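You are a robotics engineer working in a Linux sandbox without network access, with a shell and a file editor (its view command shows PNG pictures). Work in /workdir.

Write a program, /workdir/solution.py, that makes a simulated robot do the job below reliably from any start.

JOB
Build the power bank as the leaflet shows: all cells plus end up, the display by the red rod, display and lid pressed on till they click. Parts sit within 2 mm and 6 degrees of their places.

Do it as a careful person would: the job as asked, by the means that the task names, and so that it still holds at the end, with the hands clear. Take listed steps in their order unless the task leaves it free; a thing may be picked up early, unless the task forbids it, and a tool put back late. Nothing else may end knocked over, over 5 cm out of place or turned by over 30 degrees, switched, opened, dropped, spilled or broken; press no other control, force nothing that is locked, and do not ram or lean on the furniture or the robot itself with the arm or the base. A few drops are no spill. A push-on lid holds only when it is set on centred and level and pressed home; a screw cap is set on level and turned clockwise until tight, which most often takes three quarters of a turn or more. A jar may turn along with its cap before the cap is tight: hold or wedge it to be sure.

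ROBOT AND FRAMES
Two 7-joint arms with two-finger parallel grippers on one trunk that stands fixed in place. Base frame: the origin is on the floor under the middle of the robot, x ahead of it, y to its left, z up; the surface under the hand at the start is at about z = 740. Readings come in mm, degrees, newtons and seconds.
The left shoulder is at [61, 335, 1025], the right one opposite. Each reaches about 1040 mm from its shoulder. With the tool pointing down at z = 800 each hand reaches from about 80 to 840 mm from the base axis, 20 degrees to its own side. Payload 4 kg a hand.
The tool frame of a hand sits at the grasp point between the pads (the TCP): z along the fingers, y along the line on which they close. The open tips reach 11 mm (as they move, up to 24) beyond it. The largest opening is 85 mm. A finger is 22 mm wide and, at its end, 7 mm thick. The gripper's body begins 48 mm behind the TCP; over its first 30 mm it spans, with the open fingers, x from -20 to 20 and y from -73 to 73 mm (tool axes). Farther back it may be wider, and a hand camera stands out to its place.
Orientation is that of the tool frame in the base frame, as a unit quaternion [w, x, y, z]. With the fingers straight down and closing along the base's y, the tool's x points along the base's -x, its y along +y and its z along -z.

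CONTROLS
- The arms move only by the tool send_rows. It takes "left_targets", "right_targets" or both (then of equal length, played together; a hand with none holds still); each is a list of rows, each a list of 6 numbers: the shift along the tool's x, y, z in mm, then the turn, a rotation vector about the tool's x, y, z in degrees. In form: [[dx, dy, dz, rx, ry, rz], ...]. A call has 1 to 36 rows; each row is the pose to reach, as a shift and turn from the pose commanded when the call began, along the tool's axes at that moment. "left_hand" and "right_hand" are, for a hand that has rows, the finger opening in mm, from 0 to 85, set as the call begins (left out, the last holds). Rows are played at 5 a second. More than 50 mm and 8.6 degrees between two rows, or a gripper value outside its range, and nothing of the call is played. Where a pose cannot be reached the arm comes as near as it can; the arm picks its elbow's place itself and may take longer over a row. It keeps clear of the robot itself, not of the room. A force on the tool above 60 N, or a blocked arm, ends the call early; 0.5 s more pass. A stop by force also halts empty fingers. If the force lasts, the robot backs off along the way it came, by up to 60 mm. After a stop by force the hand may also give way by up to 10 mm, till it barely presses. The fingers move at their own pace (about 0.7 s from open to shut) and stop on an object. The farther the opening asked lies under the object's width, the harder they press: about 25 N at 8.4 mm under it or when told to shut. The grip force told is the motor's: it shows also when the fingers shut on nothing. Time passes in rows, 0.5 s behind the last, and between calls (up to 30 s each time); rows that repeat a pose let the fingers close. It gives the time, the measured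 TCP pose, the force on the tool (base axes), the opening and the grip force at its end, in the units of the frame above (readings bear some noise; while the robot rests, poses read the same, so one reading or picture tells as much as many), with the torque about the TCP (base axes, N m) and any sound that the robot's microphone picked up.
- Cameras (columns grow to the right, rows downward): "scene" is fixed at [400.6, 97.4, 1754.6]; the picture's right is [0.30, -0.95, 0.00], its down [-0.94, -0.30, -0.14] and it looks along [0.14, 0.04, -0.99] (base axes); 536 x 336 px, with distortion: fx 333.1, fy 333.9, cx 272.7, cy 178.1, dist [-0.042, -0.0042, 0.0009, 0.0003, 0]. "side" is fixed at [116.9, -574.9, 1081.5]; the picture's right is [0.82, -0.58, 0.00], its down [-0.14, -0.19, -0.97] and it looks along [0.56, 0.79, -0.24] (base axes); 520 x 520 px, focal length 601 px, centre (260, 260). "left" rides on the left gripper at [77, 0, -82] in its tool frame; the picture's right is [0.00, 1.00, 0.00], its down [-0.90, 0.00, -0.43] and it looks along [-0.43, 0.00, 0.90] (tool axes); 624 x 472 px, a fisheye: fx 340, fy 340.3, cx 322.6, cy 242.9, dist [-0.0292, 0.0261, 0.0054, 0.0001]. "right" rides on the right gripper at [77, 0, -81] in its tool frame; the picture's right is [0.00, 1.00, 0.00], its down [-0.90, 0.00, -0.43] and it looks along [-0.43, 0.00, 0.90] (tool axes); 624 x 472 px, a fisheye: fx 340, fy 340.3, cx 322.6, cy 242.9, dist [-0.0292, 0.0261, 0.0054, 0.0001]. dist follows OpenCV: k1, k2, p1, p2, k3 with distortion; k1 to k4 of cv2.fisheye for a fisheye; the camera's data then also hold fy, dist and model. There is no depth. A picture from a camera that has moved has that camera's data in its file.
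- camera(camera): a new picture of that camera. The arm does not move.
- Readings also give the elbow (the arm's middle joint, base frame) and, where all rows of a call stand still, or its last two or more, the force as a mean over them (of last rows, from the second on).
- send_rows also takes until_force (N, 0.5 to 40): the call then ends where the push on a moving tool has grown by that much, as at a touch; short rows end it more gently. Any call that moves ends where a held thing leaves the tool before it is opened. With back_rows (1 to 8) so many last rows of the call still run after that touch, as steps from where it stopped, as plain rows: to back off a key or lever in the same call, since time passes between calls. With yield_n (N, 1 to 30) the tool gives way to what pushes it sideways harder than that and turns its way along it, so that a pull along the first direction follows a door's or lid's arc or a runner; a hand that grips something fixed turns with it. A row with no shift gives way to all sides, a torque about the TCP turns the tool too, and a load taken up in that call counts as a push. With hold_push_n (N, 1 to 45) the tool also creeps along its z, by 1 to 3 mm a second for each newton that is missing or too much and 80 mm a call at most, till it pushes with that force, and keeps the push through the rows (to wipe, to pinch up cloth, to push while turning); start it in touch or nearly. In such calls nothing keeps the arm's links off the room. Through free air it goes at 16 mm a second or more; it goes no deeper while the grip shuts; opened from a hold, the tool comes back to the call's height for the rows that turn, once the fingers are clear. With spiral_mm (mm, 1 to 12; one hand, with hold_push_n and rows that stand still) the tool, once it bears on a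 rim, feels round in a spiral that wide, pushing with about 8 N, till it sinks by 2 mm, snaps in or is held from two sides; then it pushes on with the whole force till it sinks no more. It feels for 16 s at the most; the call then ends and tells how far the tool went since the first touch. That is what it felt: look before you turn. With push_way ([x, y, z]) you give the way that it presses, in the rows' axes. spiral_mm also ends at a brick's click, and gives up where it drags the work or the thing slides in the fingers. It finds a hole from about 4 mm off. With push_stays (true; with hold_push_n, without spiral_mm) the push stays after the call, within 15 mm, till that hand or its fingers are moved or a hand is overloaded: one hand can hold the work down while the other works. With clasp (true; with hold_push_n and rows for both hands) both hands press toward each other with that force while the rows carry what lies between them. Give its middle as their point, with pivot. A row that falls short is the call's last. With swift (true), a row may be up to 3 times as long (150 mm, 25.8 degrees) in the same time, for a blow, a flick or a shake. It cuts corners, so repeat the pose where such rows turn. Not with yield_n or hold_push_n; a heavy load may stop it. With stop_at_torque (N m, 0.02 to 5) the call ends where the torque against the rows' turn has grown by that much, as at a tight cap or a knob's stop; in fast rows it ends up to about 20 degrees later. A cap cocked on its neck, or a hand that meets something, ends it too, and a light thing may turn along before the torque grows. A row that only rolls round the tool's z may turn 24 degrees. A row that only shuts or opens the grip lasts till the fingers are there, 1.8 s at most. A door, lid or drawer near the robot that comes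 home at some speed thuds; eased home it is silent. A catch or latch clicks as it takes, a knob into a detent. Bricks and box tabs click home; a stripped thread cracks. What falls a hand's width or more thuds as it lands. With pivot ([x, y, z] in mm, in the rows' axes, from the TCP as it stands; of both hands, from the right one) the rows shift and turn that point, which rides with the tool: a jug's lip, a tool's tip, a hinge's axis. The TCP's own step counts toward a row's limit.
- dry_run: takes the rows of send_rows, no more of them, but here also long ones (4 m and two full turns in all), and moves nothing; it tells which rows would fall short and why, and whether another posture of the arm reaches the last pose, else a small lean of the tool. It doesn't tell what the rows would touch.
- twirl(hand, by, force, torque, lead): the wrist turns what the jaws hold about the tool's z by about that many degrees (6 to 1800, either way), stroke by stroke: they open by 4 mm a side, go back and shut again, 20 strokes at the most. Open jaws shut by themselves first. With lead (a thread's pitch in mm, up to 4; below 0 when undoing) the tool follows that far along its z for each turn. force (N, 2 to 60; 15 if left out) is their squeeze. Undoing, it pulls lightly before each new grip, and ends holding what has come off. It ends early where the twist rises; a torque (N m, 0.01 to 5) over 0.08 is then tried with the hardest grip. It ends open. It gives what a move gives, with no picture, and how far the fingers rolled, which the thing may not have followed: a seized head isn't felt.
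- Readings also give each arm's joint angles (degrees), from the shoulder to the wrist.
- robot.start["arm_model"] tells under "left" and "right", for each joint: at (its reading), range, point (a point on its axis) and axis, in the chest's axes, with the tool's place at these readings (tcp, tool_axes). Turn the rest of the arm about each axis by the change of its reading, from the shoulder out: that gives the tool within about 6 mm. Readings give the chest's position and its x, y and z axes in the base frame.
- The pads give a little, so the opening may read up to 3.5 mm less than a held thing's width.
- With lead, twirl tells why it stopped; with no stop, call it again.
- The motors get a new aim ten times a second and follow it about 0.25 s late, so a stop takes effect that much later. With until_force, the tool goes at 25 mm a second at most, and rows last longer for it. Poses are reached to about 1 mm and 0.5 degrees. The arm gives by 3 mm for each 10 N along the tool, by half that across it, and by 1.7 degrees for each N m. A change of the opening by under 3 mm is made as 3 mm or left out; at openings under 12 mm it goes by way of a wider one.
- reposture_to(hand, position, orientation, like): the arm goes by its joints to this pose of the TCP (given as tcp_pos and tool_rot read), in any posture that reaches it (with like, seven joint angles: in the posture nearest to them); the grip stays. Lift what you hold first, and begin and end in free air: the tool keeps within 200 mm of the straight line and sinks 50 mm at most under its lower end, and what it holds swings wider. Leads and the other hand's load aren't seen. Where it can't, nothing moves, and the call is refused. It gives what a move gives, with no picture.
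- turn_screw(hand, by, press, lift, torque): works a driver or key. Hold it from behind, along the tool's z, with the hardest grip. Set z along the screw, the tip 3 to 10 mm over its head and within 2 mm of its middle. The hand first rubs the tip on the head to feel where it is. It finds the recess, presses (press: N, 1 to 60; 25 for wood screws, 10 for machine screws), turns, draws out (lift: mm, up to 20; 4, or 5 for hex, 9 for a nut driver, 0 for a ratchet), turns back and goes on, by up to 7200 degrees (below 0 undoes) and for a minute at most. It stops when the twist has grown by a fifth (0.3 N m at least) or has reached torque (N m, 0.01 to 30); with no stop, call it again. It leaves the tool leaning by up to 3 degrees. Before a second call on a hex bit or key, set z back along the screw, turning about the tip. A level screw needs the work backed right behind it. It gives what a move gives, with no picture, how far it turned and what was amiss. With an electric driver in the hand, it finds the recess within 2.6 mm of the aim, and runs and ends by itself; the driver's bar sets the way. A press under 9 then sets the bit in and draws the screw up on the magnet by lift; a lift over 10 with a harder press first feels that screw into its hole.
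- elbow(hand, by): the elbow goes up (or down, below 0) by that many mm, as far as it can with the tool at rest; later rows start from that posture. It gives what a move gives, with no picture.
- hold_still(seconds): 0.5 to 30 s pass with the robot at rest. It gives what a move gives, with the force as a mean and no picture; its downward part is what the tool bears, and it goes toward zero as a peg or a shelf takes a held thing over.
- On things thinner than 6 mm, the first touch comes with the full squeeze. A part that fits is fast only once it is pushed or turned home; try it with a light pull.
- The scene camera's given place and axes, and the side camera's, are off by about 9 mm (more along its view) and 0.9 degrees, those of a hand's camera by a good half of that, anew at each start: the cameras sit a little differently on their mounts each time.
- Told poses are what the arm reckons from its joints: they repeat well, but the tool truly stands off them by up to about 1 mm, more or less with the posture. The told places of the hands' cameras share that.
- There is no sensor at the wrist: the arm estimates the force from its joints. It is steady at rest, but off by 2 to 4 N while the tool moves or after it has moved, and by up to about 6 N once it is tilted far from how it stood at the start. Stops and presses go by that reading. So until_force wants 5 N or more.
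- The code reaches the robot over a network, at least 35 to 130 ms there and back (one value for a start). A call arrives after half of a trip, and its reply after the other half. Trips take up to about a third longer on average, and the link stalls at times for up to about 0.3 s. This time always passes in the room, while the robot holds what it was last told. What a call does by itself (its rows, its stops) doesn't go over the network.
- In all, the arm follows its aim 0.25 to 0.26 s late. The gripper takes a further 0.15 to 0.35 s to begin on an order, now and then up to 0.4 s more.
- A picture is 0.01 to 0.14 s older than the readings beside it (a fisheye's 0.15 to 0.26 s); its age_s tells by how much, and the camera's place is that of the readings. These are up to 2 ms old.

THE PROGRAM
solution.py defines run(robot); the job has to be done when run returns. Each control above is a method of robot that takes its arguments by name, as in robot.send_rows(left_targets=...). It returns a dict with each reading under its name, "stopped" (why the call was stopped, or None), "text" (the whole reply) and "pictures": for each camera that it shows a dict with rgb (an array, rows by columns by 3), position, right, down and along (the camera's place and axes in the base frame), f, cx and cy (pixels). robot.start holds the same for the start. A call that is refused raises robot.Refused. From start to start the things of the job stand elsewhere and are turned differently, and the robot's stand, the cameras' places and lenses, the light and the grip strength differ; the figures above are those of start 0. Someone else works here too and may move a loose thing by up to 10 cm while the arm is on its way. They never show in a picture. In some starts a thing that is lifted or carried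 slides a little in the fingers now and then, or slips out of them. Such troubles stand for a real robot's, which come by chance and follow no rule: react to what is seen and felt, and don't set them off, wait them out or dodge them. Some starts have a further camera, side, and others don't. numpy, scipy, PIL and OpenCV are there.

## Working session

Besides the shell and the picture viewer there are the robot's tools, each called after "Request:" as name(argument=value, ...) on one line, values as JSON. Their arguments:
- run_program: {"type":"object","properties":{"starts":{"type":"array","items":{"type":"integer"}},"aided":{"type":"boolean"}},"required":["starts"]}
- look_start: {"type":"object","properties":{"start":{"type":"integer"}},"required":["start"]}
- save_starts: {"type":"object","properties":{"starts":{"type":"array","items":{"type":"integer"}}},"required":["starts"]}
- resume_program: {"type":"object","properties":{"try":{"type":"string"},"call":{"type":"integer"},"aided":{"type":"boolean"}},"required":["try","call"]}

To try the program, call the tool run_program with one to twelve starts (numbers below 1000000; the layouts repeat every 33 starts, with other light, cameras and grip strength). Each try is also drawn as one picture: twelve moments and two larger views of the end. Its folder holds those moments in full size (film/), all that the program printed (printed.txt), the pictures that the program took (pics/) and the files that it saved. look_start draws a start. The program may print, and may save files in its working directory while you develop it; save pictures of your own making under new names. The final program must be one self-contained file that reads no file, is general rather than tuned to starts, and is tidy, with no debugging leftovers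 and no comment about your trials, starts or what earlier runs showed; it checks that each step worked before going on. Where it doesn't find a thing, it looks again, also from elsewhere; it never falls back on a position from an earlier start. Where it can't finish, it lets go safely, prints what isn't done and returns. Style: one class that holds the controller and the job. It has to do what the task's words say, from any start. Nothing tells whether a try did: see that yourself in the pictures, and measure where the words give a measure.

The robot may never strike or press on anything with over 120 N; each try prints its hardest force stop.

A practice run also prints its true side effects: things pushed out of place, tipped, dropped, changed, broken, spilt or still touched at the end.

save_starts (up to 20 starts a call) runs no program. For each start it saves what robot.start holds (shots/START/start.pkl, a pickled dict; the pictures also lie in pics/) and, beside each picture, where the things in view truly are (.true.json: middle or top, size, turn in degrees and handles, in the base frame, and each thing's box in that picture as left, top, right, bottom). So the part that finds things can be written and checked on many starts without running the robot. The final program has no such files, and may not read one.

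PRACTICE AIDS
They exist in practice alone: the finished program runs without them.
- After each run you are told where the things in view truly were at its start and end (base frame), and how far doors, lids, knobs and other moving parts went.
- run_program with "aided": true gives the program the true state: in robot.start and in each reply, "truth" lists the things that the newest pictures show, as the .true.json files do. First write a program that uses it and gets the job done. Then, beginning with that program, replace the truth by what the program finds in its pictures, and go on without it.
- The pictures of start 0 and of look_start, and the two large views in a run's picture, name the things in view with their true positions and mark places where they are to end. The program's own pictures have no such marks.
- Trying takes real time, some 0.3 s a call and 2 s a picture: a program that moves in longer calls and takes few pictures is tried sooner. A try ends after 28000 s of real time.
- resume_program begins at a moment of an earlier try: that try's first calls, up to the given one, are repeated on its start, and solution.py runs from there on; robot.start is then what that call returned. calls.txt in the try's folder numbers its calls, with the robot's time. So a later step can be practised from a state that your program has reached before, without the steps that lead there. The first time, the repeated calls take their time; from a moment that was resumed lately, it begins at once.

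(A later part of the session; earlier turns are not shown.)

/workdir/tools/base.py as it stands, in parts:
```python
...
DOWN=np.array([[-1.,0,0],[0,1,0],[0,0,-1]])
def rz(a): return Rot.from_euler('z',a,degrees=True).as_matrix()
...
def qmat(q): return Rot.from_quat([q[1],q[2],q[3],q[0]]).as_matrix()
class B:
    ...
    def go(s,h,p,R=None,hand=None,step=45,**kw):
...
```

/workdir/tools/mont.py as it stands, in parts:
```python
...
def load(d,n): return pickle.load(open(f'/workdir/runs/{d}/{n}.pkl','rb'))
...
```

View /workdir/view/a.png

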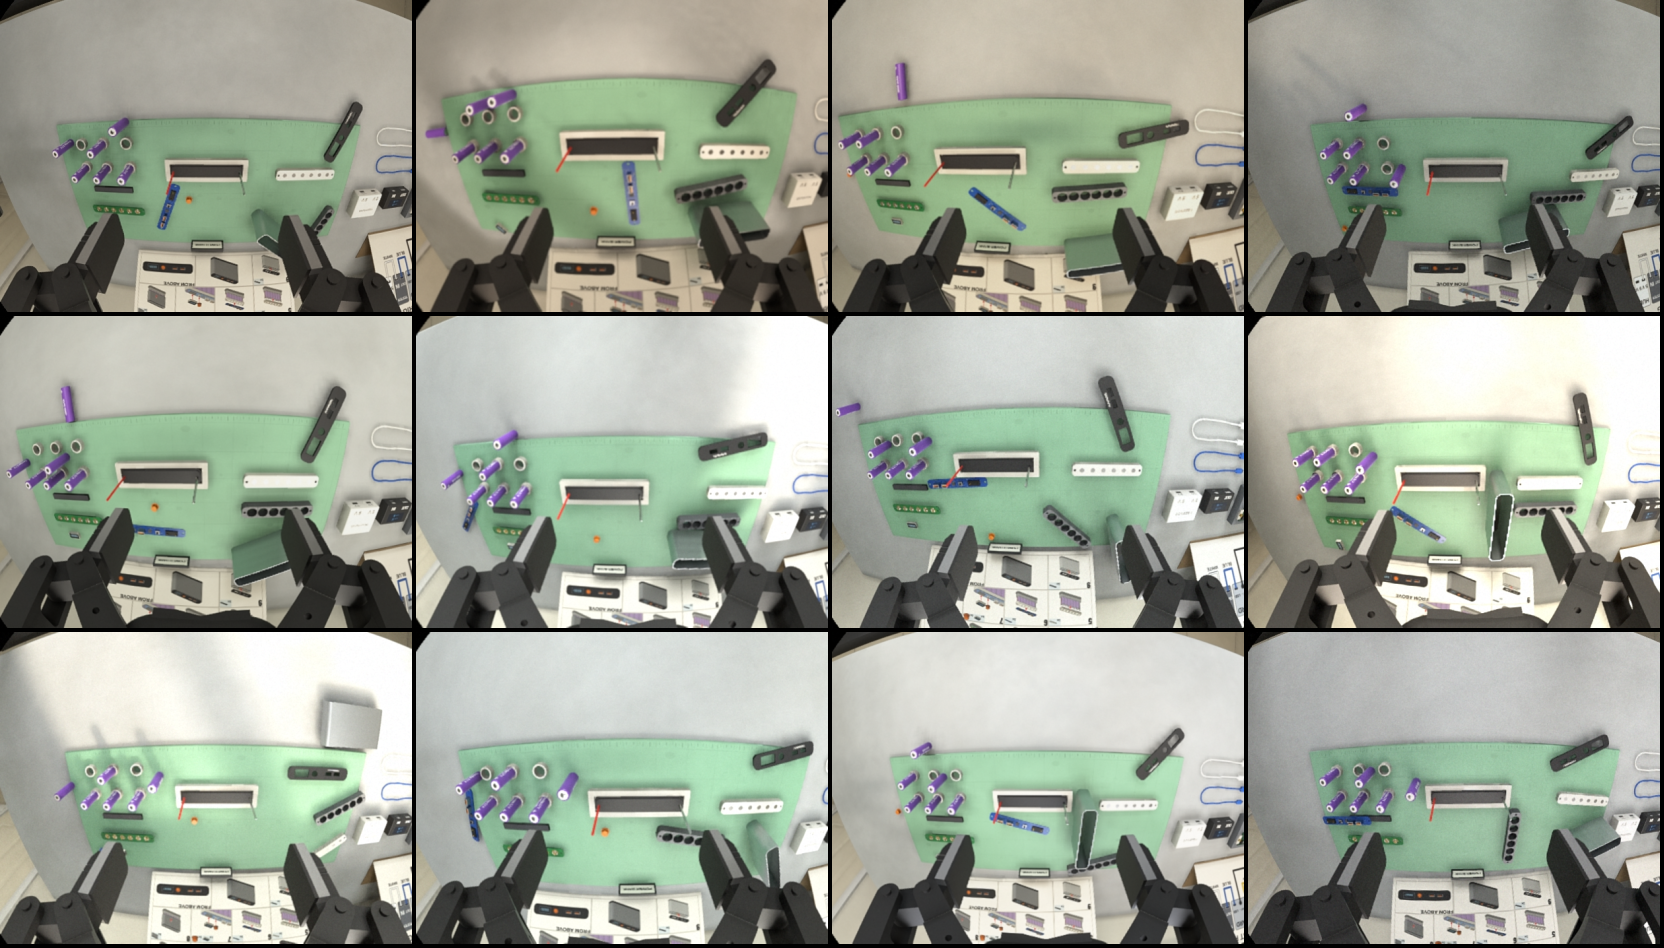

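```bash
cd /workdir; cat > tools/kin.py <<'E'
import numpy as np
from scipy.spatial.transform import Rotation as Rot
class Arm:
    def __init__(s,m,chest):
        s.q0=np.radians(m['at']);s.P=np.array(m['point'])+chest;s.A=np.array(m['axis']);s.A/=np.linalg.norm(s.A,axis=1)[:,None]
        s.t=np.array(m['tcp'])+chest;u,_,v=np.linalg.svd(np.array(m['tool_axes']).T);s.R=u@v;s.lim=np.radians(m['range'])
    def fk(s,q):
        R=np.eye(3);t=np.zeros(3);P=[];A=[]
        Rs=Rot.from_rotvec(s.A*(q-s.q0)[:,None]).as_matrix()
        for i in range(7):
            P.append(R@s.P[i]+t);A.append(R@s.A[i])
            t=t+R@(s.P[i]-Rs[i]@s.P[i]);R=R@Rs[i]
        return R@s.t+t,R@s.R,np.array(P),np.array(A)
E
python3 -c "
import sys,pickle,glob;sys.path.insert(0,'tools')
from base import *
from kin import *
np.set_printoptions(precision=3,suppress=True,linewidth=150)
st=pickle.load(open('shots/0/start.pkl','rb'))
for f in sorted(glob.glob('runs/005_start0/*.pkl')):
    d=pickle.load(open(f,'rb'));r=d['read'];p=d['pic']
    h='left' if np.linalg.norm(p['position']-r['left_tcp_pos'])<130 else 'right'
    R=qmat(r[h+'_tool_rot']);t=np.array(r[h+'_tcp_pos'])
    a=Arm(st['arm_model'][h],np.array(st['chest position']))
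    tp,TR,P,A=a.fk(np.radians(r[h+'_joint angles']))
    print(f[16:],h,R.T@(p['position']-t),R.T@p['along'],'fk err',tp-t,np.degrees(Rot.from_matrix(TR@R.T).as_rotvec()))
for h in('left','right'):
    a=Arm(st['arm_model'][h],np.array(st['chest position']))
    tp,TR,P,A=a.fk(np.zeros(7));print(tp,TR,P,A,sep='\n')
"
```

```text
blu0.pkl right [ 76.755   0.2   -81.032] [-0.432  0.002  0.902] fk err [0.118 0.377 0.371] [ 0.007 -0.106 -0.021]
blu1.pkl right [ 77.072   0.506 -80.823] [-0.431  0.     0.903] fk err [-0.295  0.435  0.254] [-0.075  0.032 -0.077]
blu2.pkl right [ 76.956   0.075 -81.283] [-0.432  0.001  0.902] fk err [-0.042  0.583  0.528] [ 0.096  0.02  -0.013]
btn0.pkl right [ 76.801  -0.226 -81.22 ] [-0.433  0.001  0.902] fk err [-0.628  0.882 -0.261] [-0.029 -0.041  0.092]
cap0.pkl left [ 76.276   1.291 -80.511] [-0.43   0.002  0.903] fk err [0.255 0.215 0.473] [-0.043 -0.071 -0.023]
cap1.pkl left [ 76.812   0.975 -81.567] [-0.43   0.002  0.903] fk err [-0.145 -0.341 -0.457] [ 0.043  0.073 -0.144]
cap2.pkl left [ 76.543   1.006 -81.471] [-0.43   0.002  0.903] fk err [ 0.11   0.348 -0.309] [ 0.13   0.096 -0.076]
cap3.pkl left [ 77.828   0.67  -81.727] [-0.43   0.003  0.903] fk err [ 0.014 -0.204  0.059] [-0.051 -0.044 -0.054]
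cel0.pkl right [ 76.9     0.007 -81.569] [-0.429 -0.     0.903] fk err [-0.374  0.685  0.246] [-0.109 -0.024  0.079]
cel1.pkl right [ 77.117  -0.337 -81.334] [-0.43   0.002  0.903] fk err [-0.077  0.427  0.145] [-0.018 -0.001  0.051]
cel2.pkl right [ 76.791  -0.47  -81.583] [-0.429  0.002  0.903] fk err [-0.368  0.521  0.037] [0.021 0.045 0.047]
dsp0.pkl right [ 77.034  -0.161 -81.066] [-0.432  0.001  0.902] fk err [-0.048  0.008 -0.312] [-0.14  -0.047 -0.015]
dsp1.pkl right [ 76.6   -0.27 -80.99] [-0.43   0.001  0.903] fk err [-0.02   0.732 -0.449] [-0.036  0.024  0.038]
dsp2.pkl right [ 76.881  -0.258 -81.358] [-0.431  0.002  0.902] fk err [ 0.031 -0.305  0.235] [-0.05   0.003  0.059]
dsp3.pkl right [ 76.698  -0.458 -81.379] [-0.431  0.003  0.902] fk err [ 0.626 -0.095  0.057] [0.05  0.034 0.011]
grn0.pkl right [ 76.732  -0.386 -81.01 ] [-0.432  0.002  0.902] fk err [-0.34   0.93  -0.033] [0.104 0.031 0.097]
grn1.pkl right [ 76.623  -0.528 -80.997] [-0.433 -0.001  0.902] fk err [-0.143  0.708 -0.38 ] [-0.01  -0.019  0.094]
grn2.pkl right [ 76.688  -0.288 -81.296] [-0.43   0.003  0.903] fk err [-0.218  0.628  0.145] [-0.002  0.019  0.055]
gry0.pkl left [ 76.669   1.26  -81.581] [-0.429  0.001  0.903] fk err [-0.301  0.41   0.385] [-0.002  0.061  0.011]
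gry1.pkl left [ 77.466   0.495 -81.755] [-0.429  0.002  0.903] fk err [0.253 0.075 0.213] [ 0.003 -0.033  0.006]
lid0.pkl left [ 76.819   1.213 -81.475] [-0.433  0.002  0.901] fk err [-0.029  0.751  0.66 ] [ 0.043 -0.057  0.183]
lid1.pkl left [ 77.565   1.19  -81.874] [-0.429  0.002  0.903] fk err [-0.641  1.149  0.097] [0.074 0.12  0.006]
lid2.pkl left [ 77.864   0.374 -82.188] [-0.43   0.001  0.903] fk err [0.307 0.483 0.634] [-0.041  0.065  0.062]
rodg0.pkl left [ 76.69    1.605 -81.429] [-0.431  0.003  0.903] fk err [-0.101  0.881  0.14 ] [-0.099  0.     0.036]
rodr0.pkl left [ 76.464   1.045 -81.661] [-0.43   0.001  0.903] fk err [-0.451  0.214 -0.364] [-0.026  0.13   0.017]
slv0.pkl left [ 76.82    1.081 -81.607] [-0.43   0.002  0.903] fk err [ 0.111  0.351 -0.114] [ 0.044  0.005 -0.092]
slv1.pkl left [ 77.555   0.826 -81.602] [-0.43   0.002  0.903] fk err [-0.033  0.918  0.725] [ 0.012 -0.022  0.085]
slv2.pkl left [ 77.45    0.876 -81.764] [-0.431  0.001  0.902] fk err [-0.143  0.238 -0.391] [-0.167  0.002  0.022]
wht0.pkl left [ 76.736   1.185 -80.983] [-0.43   0.003  0.903] fk err [ 0.081 -0.551 -0.343] [-0.027  0.06  -0.133]
wht1.pkl left [ 76.272   1.156 -82.199] [-0.431  0.001  0.902] fk err [0.046 0.317 0.47 ] [-0.019 -0.054  0.045]
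wht2.pkl left [ 76.737   1.154 -81.544] [-0.43   0.003  0.903] fk err [-0.38  -0.063  0.094] [-0.005  0.072  0.041]
[  59.919  328.898 2069.367]
[[-1. -0. -0.]
 [ 0. -1.  0.]
 [-0.  0.  1.]]
[[  60.     330.3    896.4  ]
 [  60.051  335.676 1024.8  ]
 [  59.991  342.012 1235.166]
 [  59.998  335.693 1445.512]
 [  59.904  329.296 1653.89 ]
 [  59.957  329.122 1759.867]
 [  59.941  328.908 1927.267]]
[[ 0.  0. -1.]
 [ 0.  1.  0.]
 [-0. -0.  1.]
 [ 0.  1.  0.]
 [-0.  0.  1.]
 [ 0.  1. -0.]
 [-0.  0.  1.]]
[  59.985 -328.407 2069.365]
[[-1.  0. -0.]
 [-0. -1. -0.]
 [-0. -0.  1.]]
[[  60.    -329.7    896.4  ]
 [  59.995 -335.06  1024.8  ]
 [  59.967 -341.508 1235.152]
 [  60.053 -335.102 1445.573]
 [  60.072 -328.728 1653.987]
 [  60.05  -328.614 1759.865]
 [  59.982 -328.388 1927.365]]
[[ 0.  0.  1.]
 [-0.  1.  0.]
 [ 0.  0. -1.]
 [-0.  1.  0.]
 [ 0. -0. -1.]
 [-0.  1. -0.]
 [ 0.  0. -1.]]
```

```bash
cd /workdir; cat > tools/ex3.py <<'E'
import time
def run(robot):
    b=B(robot)
    np.set_printoptions(precision=2,suppress=True,linewidth=150)
    b.go('right',[450,-400,1050])
    b.go('left',[570,130,950],rz(90)@DOWN)
    h='left'
    def show(tag,o,cmd):
        print(tag,o['clock'],np.array(o[h+'_tcp_pos']),np.array(o[h+'_tcp_pos'])-cmd,o[h+'_tool_rot'],o[h+'_wrist_force'],o[h+'_joint angles'])
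    R=rz(90)@DOWN
    cmd=np.array([570,130,950.])
    for i in range(3): show('hold',robot.hold_still(seconds=0.5),cmd)
    t=time.time();o=robot.camera(camera='left');print(time.time()-t,o['text'],list(o))
    def step(d,n=1,rep=0):
        nonlocal cmd
        d=np.array(d,float)
        rows=[list(np.r_[R.T@d*min(1,(i+1)/n),0,0,0]) for i in range(n+rep)]
        o=robot.send_rows(left_targets=rows);cmd=cmd+d;show(str(d),o,cmd)
        return o
    for ax in range(3):
        for sgn in (1,1,1,1,-1,-1,-1,-1):
            d=np.zeros(3);d[ax]=0.3*sgn;step(d)
        show('hold',robot.hold_still(seconds=1),cmd)
    for i in range(6):
        step([0,0,-10],2)
    show('hold',robot.hold_still(seconds=1),cmd)
    for d in ([30,0,0],[-60,0,0],[30,0,0],[0,30,0],[0,-60,0],[0,30,0],[0,0,40],[0,0,-40]):
        step(d,2)
        show('hold',robot.hold_still(seconds=0.5),cmd)
        show('hold',robot.hold_still(seconds=0.5),cmd)
    t=time.time()
    for i in range(10): robot.hold_still(seconds=2)
    print('20 s sim',time.time()-t)
    print(robot.dry_run(left_targets=[[0,0,0,0,0,90],[0,300,0,0,0,90],[0,600,0,0,0,90]])['text'])
E
cat tools/base.py tools/ex3.py > solution.py
```

```text
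(no output)
```

Request:
run_program(starts=[0], aided=true)

```text
start 0: the program ran to its end; ended at 90 s after 75 calls; force stops 0; side effects: none; picture: runs/006_start0/film.png
truly, at the start (base frame, mm): green spring board middle [680.0, -85.0, 755.0], turned -90.0 degrees; tall grey cell holder middle [742.0, 414.0, 755.0], turned 160.0 degrees; purple cell middle [468.0, -30.0, 778.0], turned 18.0 degrees; purple cell middle [510.0, -85.0, 778.0], turned -90.0 degrees; purple cell middle [508.0, -174.0, 778.0], turned -111.0 degrees; purple cell middle [565.0, -30.0, 778.0], turned -90.0 degrees; purple cell middle [565.0, -85.0, 778.0], turned -90.0 degrees; purple cell middle [565.0, -140.0, 778.0], turned -90.0 degrees; white cell holder middle [580.0, 345.0, 752.0], turned -90.0 degrees; blue control board middle [673.0, 40.0, 753.0], turned 159.0 degrees; orange button middle [645.0, 91.0, 751.0], turned 166.0 degrees; aluminium sleeve middle [730.0, 292.0, 790.0], turned -133.0 degrees; charge display middle [760.0, -113.0, 750.0], turned 109.0 degrees; black port lid middle [482.0, 420.0, 750.0], turned -23.0 degrees; black end cap middle [570.0, 130.0, 795.0], turned -90.0 degrees; green job board middle [625.0, 130.0, 759.0], turned -90.0 degrees
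truly, at the end (base frame, mm): green spring board middle [680.0, -85.0, 755.0], turned -90.0 degrees; tall grey cell holder middle [742.0, 414.0, 755.0], turned 160.0 degrees; purple cell middle [468.0, -30.0, 778.0], turned 18.0 degrees; purple cell middle [510.0, -85.0, 778.0], turned -90.0 degrees; purple cell middle [508.0, -174.0, 778.0], turned -111.0 degrees; purple cell middle [565.0, -30.0, 778.0], turned -90.0 degrees; purple cell middle [565.0, -85.0, 778.0], turned -90.0 degrees; purple cell middle [565.0, -140.0, 778.0], turned -90.0 degrees; white cell holder middle [580.0, 345.0, 752.0], turned -90.0 degrees; blue control board middle [673.0, 40.0, 753.0], turned 159.0 degrees; orange button middle [645.0, 91.0, 751.0], turned 166.0 degrees; aluminium sleeve middle [730.0, 292.0, 790.0], turned -133.0 degrees; charge display middle [760.0, -113.0, 750.0], turned 109.0 degrees; black port lid middle [482.0, 420.0, 750.0], turned -23.0 degrees; black end cap middle [570.0, 130.0, 795.0], turned -90.0 degrees; green job board middle [625.0, 130.0, 759.0], turned -90.0 degrees
90.7] [ 0.7 -0.1  0.7] [0.001, -0.707, 0.707, 0.001] [-1.5, -0.8, 0.1] [19.3, 40.1, -3.6, 77.8, 2.7, 62.2, 66.6]
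hold 47.0 [570.3 129.8 890.5] [ 0.3 -0.2  0.5] [0.001, -0.707, 0.707, 0.0] [-0.7, -0.4, -0.7] [19.3, 40.1, -3.6, 78.0, 2.8, 62.0, 66.6]
hold 48.1 [570.3 129.8 890.4] [ 0.3 -0.2  0.4] [0.001, -0.707, 0.707, 0.0] [-0.7, -0.4, -0.7] [19.3, 40.1, -3.6, 77.9, 2.8, 62.0, 66.6]
[ 0. 30.  0.] 49.1 [569.7 160.1 890.2] [-0.3  0.1  0.2] [0.001, -0.707, 0.707, -0.001] [0.1, -0.7, -0.1] [16.1, 38.8, -3.9, 80.6, 2.8, 60.6, 69.5]
hold 50.1 [569.9 159.9 890.1] [-0.1 -0.1  0.1] [0.001, -0.707, 0.707, 0.0] [0.1, -0.7, -0.1] [16.2, 38.8, -3.8, 80.5, 2.9, 60.7, 69.4]
hold 51.2 [569.9 159.9 890.2] [-0.1 -0.1  0.2] [0.001, -0.707, 0.707, 0.0] [0.2, -0.7, -0.1] [16.2, 38.8, -3.8, 80.5, 2.9, 60.7, 69.4]
[  0. -60.   0.] 52.2 [569.7 100.  889.5] [-0.3  0.  -0.5] [0.002, -0.707, 0.707, 0.001] [0.8, -0.7, -1.2] [22.2, 41.6, -3.9, 75.1, 3.2, 63.4, 63.4]
hold 53.3 [569.7  99.9 890. ] [-0.3 -0.1  0. ] [0.001, -0.707, 0.707, 0.0] [0.0, 0.4, -0.6] [22.0, 41.5, -4.0, 75.2, 3.1, 63.3, 63.5]
hold 54.3 [569.7  99.9 889.9] [-0.3 -0.1 -0.1] [0.001, -0.707, 0.707, 0.0] [0.1, 0.4, -0.5] [22.0, 41.5, -4.0, 75.2, 3.1, 63.3, 63.5]
[ 0. 30.  0.] 55.3 [569.6 130.2 890.1] [-0.4  0.2  0.1] [0.001, -0.707, 0.707, -0.001] [0.3, 0.2, 0.5] [18.9, 40.0, -4.3, 78.2, 3.2, 61.8, 66.3]
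hold 56.4 [569.9 130.1 890.4] [-0.1  0.1  0.4] [0.001, -0.707, 0.707, 0.0] [0.5, 0.0, 0.8] [19.0, 40.1, -4.3, 78.1, 3.3, 61.9, 66.2]
hold 57.5 [569.9 130.1 890.4] [-0.1  0.1  0.4] [0.001, -0.707, 0.707, 0.0] [0.5, 0.1, 0.8] [19.0, 40.1, -4.3, 78.1, 3.3, 61.9, 66.2]
[ 0.  0. 40.] 58.4 [569.8 129.8 930.4] [-0.2 -0.2  0.4] [0.001, -0.707, 0.707, -0.001] [-0.2, 0.6, -1.2] [19.6, 37.6, -3.2, 74.7, 2.2, 67.6, 67.1]
hold 59.5 [569.4 130.  929.7] [-0.6  0.  -0.3] [0.001, -0.707, 0.707, 0.0] [-0.5, 0.5, -0.6] [19.6, 37.6, -3.2, 74.7, 2.2, 67.6, 67.0]
hold 60.6 [569.4 130.  929.8] [-0.6  0.  -0.2] [0.001, -0.707, 0.707, 0.0] [-0.5, 0.5, -0.5] [19.6, 37.6, -3.2, 74.7, 2.2, 67.6, 67.0]
[  0.   0. -40.] 61.5 [570.2 130.1 890.1] [0.2 0.1 0.1] [0.001, -0.707, 0.707, 0.0] [1.0, 0.7, -1.4] [19.5, 40.1, -3.3, 78.0, 2.6, 62.0, 66.8]
hold 62.6 [570.1 130.1 890.3] [0.1 0.1 0.3] [0.001, -0.707, 0.707, 0.0] [1.0, 0.7, -1.7] [19.5, 40.0, -3.3, 78.0, 2.6, 61.9, 66.8]
hold 63.7 [570.1 130.1 890.2] [0.1 0.1 0.2] [0.001, -0.707, 0.707, 0.0] [1.0, 0.7, -1.7] [19.5, 40.0, -3.3, 78.0, 2.6, 61.9, 66.8]
20 s sim 6.70267653465271
every row is in reach
```

```bash
cd /workdir; cat runs/$(ls runs | tail -1)/printed.txt | cut -c1-190
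```

```text
right -> [ 450 -400 1050] at [ 449.5 -400.4 1049.8] err 0.2 None [-51.1, 20.8, -56.8, 90.3, 17.6, 78.4, 172.5] [-1.0, 0.1, 1.2] 85.3 []
left -> [570 130 950] at [570.6 130.3 950. ] err 0.3 None [19.1, 36.9, -4.0, 72.2, 2.6, 71.1, 66.6] [0.7, 0.1, -0.2] 85.3 []
hold 5.8 [570.2 130.2 950. ] [0.2 0.2 0. ] [-0.001, 0.707, -0.707, 0.0] [0.0, 0.8, 0.0] [19.1, 36.7, -4.1, 72.5, 2.7, 70.8, 66.7]
hold 6.8 [570.2 130.2 950. ] [0.2 0.2 0. ] [-0.001, 0.707, -0.707, 0.0] [0.0, 0.9, 0.0] [19.1, 36.7, -4.1, 72.5, 2.7, 70.8, 66.7]
hold 7.9 [570.2 130.2 950. ] [0.2 0.2 0. ] [-0.001, 0.707, -0.707, 0.0] [0.0, 0.9, 0.0] [19.1, 36.7, -4.1, 72.5, 2.7, 70.8, 66.7]
0.6983084678649902 taken ['stopped', 'text', 'taken', 'truth', 'pictures']
[0.3 0.  0. ] 8.8 [570.2 130.2 950. ] [-0.1  0.2  0. ] [-0.001, 0.707, -0.707, 0.0] [0.0, 0.9, 0.0] [19.1, 36.7, -4.1, 72.5, 2.7, 70.8, 66.7]
[0.3 0.  0. ] 9.5 [570.2 130.2 950. ] [-0.4  0.2  0. ] [-0.001, 0.707, -0.707, 0.0] [0.0, 0.9, 0.0] [19.1, 36.7, -4.1, 72.5, 2.7, 70.8, 66.7]
[0.3 0.  0. ] 10.3 [570.2 130.2 950. ] [-0.7  0.2  0. ] [-0.001, 0.707, -0.707, 0.0] [0.0, 0.9, 0.0] [19.1, 36.7, -4.1, 72.5, 2.7, 70.8, 66.7]
[0.3 0.  0. ] 11.1 [571.3 130.6 950.2] [0.1 0.6 0.2] [-0.001, 0.707, -0.707, 0.0] [0.1, -0.6, 1.1] [19.0, 36.8, -4.1, 72.3, 2.7, 70.9, 66.8]
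[-0.3  0.   0. ] 11.8 [571.3 130.5 950.1] [0.4 0.5 0.1] [-0.001, 0.707, -0.707, 0.0] [0.1, -0.6, 1.2] [19.0, 36.8, -4.1, 72.3, 2.7, 70.9, 66.8]
[-0.3  0.   0. ] 12.6 [570.2 129.9 950.2] [-0.4 -0.1  0.2] [-0.001, 0.707, -0.707, 0.0] [1.4, -0.4, -0.7] [19.1, 36.7, -4.1, 72.5, 2.7, 70.8, 66.7]
[-0.3  0.   0. ] 13.4 [570.2 130.  950.2] [-0.1  0.   0.2] [-0.001, 0.707, -0.707, 0.0] [1.4, -0.3, -0.6] [19.1, 36.7, -4.1, 72.5, 2.7, 70.8, 66.7]
[-0.3  0.   0. ] 14.2 [570.2 130.  950.2] [0.2 0.  0.2] [-0.001, 0.707, -0.707, 0.0] [1.4, -0.3, -0.7] [19.1, 36.7, -4.1, 72.5, 2.7, 70.8, 66.7]
hold 15.7 [570.2 130.  950.2] [0.2 0.  0.2] [-0.001, 0.707, -0.707, 0.0] [1.4, -0.3, -0.7] [19.1, 36.7, -4.1, 72.5, 2.7, 70.8, 66.7]
[0.  0.3 0. ] 16.5 [570.2 130.  950.2] [ 0.2 -0.3  0.2] [-0.001, 0.707, -0.707, 0.0] [1.4, -0.3, -0.7] [19.1, 36.7, -4.1, 72.5, 2.7, 70.8, 66.7]
[0.  0.3 0. ] 17.3 [570.1 130.9 950.1] [0.1 0.3 0.1] [-0.001, 0.707, -0.707, 0.0] [0.3, -1.4, 0.3] [19.0, 36.7, -4.1, 72.6, 2.7, 70.7, 66.8]
[0.  0.3 0. ] 18.0 [570.  130.9 950.3] [ 0.  -0.   0.3] [-0.001, 0.707, -0.707, 0.0] [0.2, -1.4, 0.3] [19.0, 36.6, -4.1, 72.6, 2.7, 70.7, 66.8]
[0.  0.3 0. ] 18.8 [570.  130.9 950.2] [ 0.  -0.3  0.2] [-0.001, 0.707, -0.707, 0.0] [0.3, -1.4, 0.2] [19.0, 36.6, -4.1, 72.6, 2.7, 70.7, 66.8]
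[ 0.  -0.3  0. ] 19.6 [570.  130.9 950.2] [ 0.  -0.   0.2] [-0.001, 0.707, -0.707, 0.0] [0.2, -1.4, 0.3] [19.0, 36.6, -4.1, 72.6, 2.7, 70.7, 66.8]
[ 0.  -0.3  0. ] 20.3 [570.  130.9 950.2] [0.  0.3 0.2] [-0.001, 0.707, -0.707, 0.0] [0.3, -1.4, 0.2] [19.0, 36.6, -4.1, 72.6, 2.7, 70.7, 66.8]
[ 0.  -0.3  0. ] 21.1 [570.1 130.  950.3] [ 0.1 -0.3  0.3] [-0.001, 0.707, -0.707, 0.0] [-0.1, -0.8, -1.4] [19.1, 36.7, -4.1, 72.5, 2.7, 70.8, 66.7]
[ 0.  -0.3  0. ] 21.9 [570.1 130.  950.1] [0.1 0.  0.1] [-0.001, 0.707, -0.707, 0.0] [-0.1, -0.6, -1.4] [19.1, 36.7, -4.1, 72.5, 2.7, 70.8, 66.7]
hold 23.5 [570.2 130.1 950.1] [0.2 0.1 0.1] [-0.001, 0.707, -0.707, 0.0] [0.0, -0.7, -1.4] [19.1, 36.7, -4.1, 72.5, 2.7, 70.8, 66.7]
[0.  0.  0.3] 24.2 [570.2 130.1 950.1] [ 0.2  0.1 -0.2] [-0.001, 0.707, -0.707, 0.0] [-0.1, -0.7, -1.4] [19.1, 36.7, -4.1, 72.5, 2.7, 70.8, 66.7]
[0.  0.  0.3] 25.0 [570.2 130.  950.1] [ 0.2  0.  -0.5] [-0.001, 0.707, -0.707, 0.0] [-0.1, -0.7, -1.4] [19.1, 36.7, -4.1, 72.5, 2.7, 70.8, 66.7]
[0.  0.  0.3] 25.8 [570.3 130.2 951.1] [0.3 0.2 0.2] [-0.001, 0.707, -0.707, 0.0] [0.8, 0.0, -1.7] [19.1, 36.7, -4.1, 72.4, 2.7, 71.0, 66.7]
[0.  0.  0.3] 26.6 [570.3 130.2 951.1] [ 0.3  0.2 -0.1] [-0.001, 0.707, -0.707, 0.0] [0.8, 0.0, -1.7] [19.1, 36.7, -4.1, 72.4, 2.7, 71.0, 66.7]
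[ 0.   0.  -0.3] 27.3 [570.3 130.1 951. ] [0.3 0.1 0.1] [-0.001, 0.707, -0.707, 0.0] [0.8, 0.0, -1.8] [19.1, 36.7, -4.1, 72.4, 2.7, 71.0, 66.7]
[ 0.   0.  -0.3] 28.1 [570.3 130.2 951.1] [0.3 0.2 0.5] [-0.001, 0.707, -0.707, 0.0] [0.8, 0.0, -1.8] [19.1, 36.7, -4.1, 72.4, 2.7, 71.0, 66.7]
[ 0.   0.  -0.3] 28.9 [570.4 130.2 950.2] [ 0.4  0.2 -0.1] [-0.001, 0.707, -0.707, 0.0] [0.8, -0.2, -1.0] [19.1, 36.7, -4.1, 72.5, 2.7, 70.8, 66.7]
[ 0.   0.  -0.3] 29.6 [570.4 130.2 950.1] [0.4 0.2 0.1] [-0.001, 0.707, -0.707, 0.0] [0.8, -0.2, -1.0] [19.1, 36.7, -4.1, 72.5, 2.7, 70.8, 66.7]
hold 31.2 [570.4 130.2 950.2] [0.4 0.2 0.2] [-0.001, 0.707, -0.707, 0.0] [0.8, -0.2, -1.0] [19.1, 36.7, -4.1, 72.5, 2.7, 70.8, 66.7]
[  0.   0. -10.] 32.2 [569.6 130.1 939.8] [-0.4  0.1 -0.2] [-0.001, 0.707, -0.707, 0.0] [0.3, -0.8, -0.4] [19.1, 37.2, -4.2, 73.6, 2.8, 69.3, 66.6]
[  0.   0. -10.] 33.1 [570.1 130.1 929.6] [ 0.1  0.1 -0.4] [-0.001, 0.707, -0.707, 0.0] [-0.2, 0.3, -0.5] [19.0, 37.8, -4.2, 74.5, 2.9, 67.8, 66.6]
[  0.   0. -10.] 34.1 [570.3 130.1 920.4] [0.3 0.1 0.4] [-0.002, 0.707, -0.707, 0.001] [0.7, -0.1, 0.6] [19.0, 38.3, -4.2, 75.4, 3.0, 66.3, 66.5]
[  0.   0. -10.] 35.1 [570.6 130.  909.7] [ 0.6  0.  -0.3] [-0.001, 0.707, -0.707, 0.0] [-0.3, 1.2, -1.1] [19.0, 38.9, -4.2, 76.3, 3.1, 64.8, 66.4]
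[  0.   0. -10.] 36.0 [569.8 129.8 899.8] [-0.2 -0.2 -0.2] [-0.001, 0.707, -0.707, 0.0] [0.9, -1.2, -0.5] [19.0, 39.5, -4.3, 77.2, 3.2, 63.4, 66.3]
[  0.   0. -10.] 37.0 [570.3 129.6 889.8] [ 0.3 -0.4 -0.2] [-0.001, 0.707, -0.707, 0.0] [0.3, -0.1, -0.4] [19.0, 40.2, -4.3, 77.9, 3.3, 62.0, 66.2]
hold 38.6 [570.4 129.6 890.1] [ 0.4 -0.4  0.1] [-0.001, 0.707, -0.707, 0.0] [0.3, -0.1, -0.4] [19.0, 40.1, -4.3, 77.9, 3.3, 62.0, 66.2]
[30.  0.  0.] 39.6 [599.7 130.  889.5] [-0.3  0.  -0.5] [-0.001, 0.707, -0.707, -0.001] [0.4, 0.0, -1.8] [18.7, 43.6, -2.9, 71.0, 2.3, 65.4, 68.2]
hold 40.8 [599.5 130.2 889.9] [-0.5  0.2 -0.1] [-0.001, 0.707, -0.707, 0.0] [0.4, -0.1, -1.9] [18.8, 43.5, -2.9, 71.2, 2.3, 65.3, 68.1]
hold 41.9 [599.5 130.2 889.7] [-0.5  0.2 -0.3] [-0.001, 0.707, -0.707, 0.0] [0.4, -0.2, -1.9] [18.8, 43.5, -2.9, 71.2, 2.3, 65.3, 68.1]
[-60.   0.   0.] 42.8 [539.6 130.1 890.3] [-0.4  0.1  0.3] [0.002, -0.707, 0.707, -0.001] [1.4, 0.1, -1.8] [20.4, 36.6, -3.6, 84.8, 2.7, 58.4, 65.3]
hold 43.9 [539.7 130.1 890.1] [-0.3  0.1  0.1] [0.001, -0.707, 0.707, 0.0] [0.9, -0.4, -1.9] [20.4, 36.7, -3.6, 84.6, 2.7, 58.7, 65.3]
hold 45.0 [539.7 130.1 890.1] [-0.3  0.1  0.1] [0.001, -0.707, 0.707, 0.0] [0.9, -0.4, -1.9] [20.4, 36.7, -3.6, 84.6, 2.7, 58.7, 65.3]
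[30.  0.  0.] 45.9 [570.7 129.9 890.7] [ 0.7 -0.1  0.7] [0.001, -0.707, 0.707, 0.001] [-1.5, -0.8, 0.1] [19.3, 40.1, -3.6, 77.8, 2.7, 62.2, 66.6]
hold 47.0 [570.3 129.8 890.5] [ 0.3 -0.2  0.5] [0.001, -0.707, 0.707, 0.0] [-0.7, -0.4, -0.7] [19.3, 40.1, -3.6, 78.0, 2.8, 62.0, 66.6]
hold 48.1 [570.3 129.8 890.4] [ 0.3 -0.2  0.4] [0.001, -0.707, 0.707, 0.0] [-0.7, -0.4, -0.7] [19.3, 40.1, -3.6, 77.9, 2.8, 62.0, 66.6]
[ 0. 30.  0.] 49.1 [569.7 160.1 890.2] [-0.3  0.1  0.2] [0.001, -0.707, 0.707, -0.001] [0.1, -0.7, -0.1] [16.1, 38.8, -3.9, 80.6, 2.8, 60.6, 69.5]
hold 50.1 [569.9 159.9 890.1] [-0.1 -0.1  0.1] [0.001, -0.707, 0.707, 0.0] [0.1, -0.7, -0.1] [16.2, 38.8, -3.8, 80.5, 2.9, 60.7, 69.4]
hold 51.2 [569.9 159.9 890.2] [-0.1 -0.1  0.2] [0.001, -0.707, 0.707, 0.0] [0.2, -0.7, -0.1] [16.2, 38.8, -3.8, 80.5, 2.9, 60.7, 69.4]
[  0. -60.   0.] 52.2 [569.7 100.  889.5] [-0.3  0.  -0.5] [0.002, -0.707, 0.707, 0.001] [0.8, -0.7, -1.2] [22.2, 41.6, -3.9, 75.1, 3.2, 63.4, 63.4]
hold 53.3 [569.7  99.9 890. ] [-0.3 -0.1  0. ] [0.001, -0.707, 0.707, 0.0] [0.0, 0.4, -0.6] [22.0, 41.5, -4.0, 75.2, 3.1, 63.3, 63.5]
hold 54.3 [569.7  99.9 889.9] [-0.3 -0.1 -0.1] [0.001, -0.707, 0.707, 0.0] [0.1, 0.4, -0.5] [22.0, 41.5, -4.0, 75.2, 3.1, 63.3, 63.5]
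[ 0. 30.  0.] 55.3 [569.6 130.2 890.1] [-0.4  0.2  0.1] [0.001, -0.707, 0.707, -0.001] [0.3, 0.2, 0.5] [18.9, 40.0, -4.3, 78.2, 3.2, 61.8, 66.3]
hold 56.4 [569.9 130.1 890.4] [-0.1  0.1  0.4] [0.001, -0.707, 0.707, 0.0] [0.5, 0.0, 0.8] [19.0, 40.1, -4.3, 78.1, 3.3, 61.9, 66.2]
hold 57.5 [569.9 130.1 890.4] [-0.1  0.1  0.4] [0.001, -0.707, 0.707, 0.0] [0.5, 0.1, 0.8] [19.0, 40.1, -4.3, 78.1, 3.3, 61.9, 66.2]
[ 0.  0. 40.] 58.4 [569.8 129.8 930.4] [-0.2 -0.2  0.4] [0.001, -0.707, 0.707, -0.001] [-0.2, 0.6, -1.2] [19.6, 37.6, -3.2, 74.7, 2.2, 67.6, 67.1]
hold 59.5 [569.4 130.  929.7] [-0.6  0.  -0.3] [0.001, -0.707, 0.707, 0.0] [-0.5, 0.5, -0.6] [19.6, 37.6, -3.2, 74.7, 2.2, 67.6, 67.0]
hold 60.6 [569.4 130.  929.8] [-0.6  0.  -0.2] [0.001, -0.707, 0.707, 0.0] [-0.5, 0.5, -0.5] [19.6, 37.6, -3.2, 74.7, 2.2, 67.6, 67.0]
[  0.   0. -40.] 61.5 [570.2 130.1 890.1] [0.2 0.1 0.1] [0.001, -0.707, 0.707, 0.0] [1.0, 0.7, -1.4] [19.5, 40.1, -3.3, 78.0, 2.6, 62.0, 66.8]
hold 62.6 [570.1 130.1 890.3] [0.1 0.1 0.3] [0.001, -0.707, 0.707, 0.0] [1.0, 0.7, -1.7] [19.5, 40.0, -3.3, 78.0, 2.6, 61.9, 66.8]
hold 63.7 [570.1 130.1 890.2] [0.1 0.1 0.2] [0.001, -0.707, 0.707, 0.0] [1.0, 0.7, -1.7] [19.5, 40.0, -3.3, 78.0, 2.6, 61.9, 66.8]
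20 s sim 6.70267653465271
every row is in reach
```

```bash
cd /workdir; cat > tools/base.py <<'E'
import numpy as np, cv2, pickle
from scipy.spatial.transform import Rotation as Rot
np.set_printoptions(precision=2,suppress=True,linewidth=170)
DOWN=np.array([[-1.,0,0],[0,1,0],[0,0,-1]])
def rz(a): return Rot.from_euler('z',a,degrees=True).as_matrix()
def ry(a): return Rot.from_euler('y',a,degrees=True).as_matrix()
def rx(a): return Rot.from_euler('x',a,degrees=True).as_matrix()
def qmat(q): return Rot.from_quat([q[1],q[2],q[3],q[0]]).as_matrix()
def axes_(yaw,tilt=0,roll=0): return rz(yaw)@ry(-tilt)@rx(roll)@DOWN
def yawof(R): return np.degrees(np.arctan2(-R[0,1],R[1,1]))
class B:
    def __init__(s,robot):
        s.r=robot; s.last=robot.start; s.aim={h:s.pose(h) for h in('left','right')}
    def pose(s,h): return np.array(s.last[h+'_tcp_pos'],float),qmat(s.last[h+'_tool_rot'])
    def go(s,h,p,R=None,hand=None,step=45,turn=None,rest=2,**kw):
        p=np.array(p,float);p0,R0=s.aim[h];R=R0 if R is None else R
        y0,y1=yawof(R0),yawof(R)
        dy=(y1-y0+180)%360-180 if turn is None else turn
        S0,S1=rz(-y0)@R0,rz(-y1)@R;sw=Rot.from_matrix(S1@S0.T).as_rotvec()
        n=int(max(1,np.ceil(np.linalg.norm(p-p0)/step),np.ceil(np.hypot(dy,np.degrees(np.linalg.norm(sw)))/8)))
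        path=[(p0+(p-p0)*t,rz(y0+dy*t)@Rot.from_rotvec(sw*t).as_matrix()@S0) for t in np.arange(1,n+1)/n]+[(p,R)]*rest
        while path:
            part,path=path[:20],path[20:];p0,R0=s.aim[h]
            rows=[[float(x) for x in np.r_[R0.T@(a-p0),Rot.from_matrix(R0.T@b).as_rotvec(degrees=True)]] for a,b in part]
            a={h+'_targets':rows}
            if hand is not None: a[h+'_hand']=hand
            s.last=s.r.send_rows(**a,**kw);s.aim[h]=part[-1]
            if s.last['stopped']: s.aim[h]=s.pose(h);break
        p1,R1=s.pose(h)
        print(h,'->',p,'err',p1-p,Rot.from_matrix(R1@R.T).as_rotvec(degrees=True),s.last['stopped'],s.last[h+'_joint angles'],s.last[h+'_wrist_force'],s.last[h+'_opening'])
        if np.linalg.norm(p1-p)>2.5: s.aim[h]=(p1,R1)
        return s.last
    def snap(s,c,name):
        s.last=s.r.hold_still(seconds=0.5)
        o=s.r.camera(camera=c)
        pickle.dump(dict(pic=o['pictures'][c],cam=c,truth=o.get('truth'),read={k:v for k,v in s.last.items() if k not in('pictures',)}),open(f'{name}.pkl','wb'))
        return o
E
cat > tools/ex4.py <<'E'
def run(robot):
    b=B(robot)
    cap=np.array([t for t in robot.start['truth'] if t['name']=='black end cap'][0]['centre'],float);cap[2]=0
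    b.go('right',[450,-350,1050])
    k=0
    b.go('left',cap+[0,0,950],axes_(90))
    for d,yaw,tilt in [((0,0,950),90,0),((40,0,900),90,0),((-40,0,900),90,0),((0,-40,900),90,0),((0,40,920),90,-20),((0,-30,920),90,20),
                       ((0,0,950),135,0),((0,0,900),180,0),((-60,0,900),180,-20),((30,0,930),180,15),((0,0,950),225,0),((0,0,900),270,0),((40,0,950),270,0),((0,-30,920),270,-20),((0,30,920),270,20)]:
        b.go('left',cap+d,axes_(yaw,tilt));b.snap('left',f'L{k:02d}');k+=1
    b.go('left',[330,250,950],axes_(180))
    b.go('left',[300,250,850],axes_(180,-15))
    for o in (85,60,40,25,12,0):
        b.go('left',b.aim['left'][0],hand=o,rest=6);b.snap('left',f'F{o:02d}')
    b.go('left',[450,350,1000],axes_(180),hand=85)
    k=0
    b.go('right',cap+[-30,-120,950],axes_(-90))
    for d,yaw,tilt in [((0,-80,930),-90,0),((-50,-80,900),-90,0),((0,-60,900),-90,20),((-60,-70,930),-135,0),((-60,-70,900),-180,0),((-60,-70,900),-180,-20),((-60,-70,930),-225,0),((-30,-40,920),-270,0),((-30,-20,920),-270,-25)]:
        b.go('right',cap+d,axes_(yaw,tilt));b.snap('right',f'R{k:02d}');k+=1
    b.go('right',[330,-200,950],axes_(180))
    b.go('right',[300,-200,850],axes_(180,-15))
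    for o in (85,60,40,25,12,0):
        b.go('right',b.aim['right'][0],hand=o,rest=6);b.snap('right',f'G{o:02d}')
E
cat tools/base.py tools/ex4.py > solution.py
```

```text
(no output)
```

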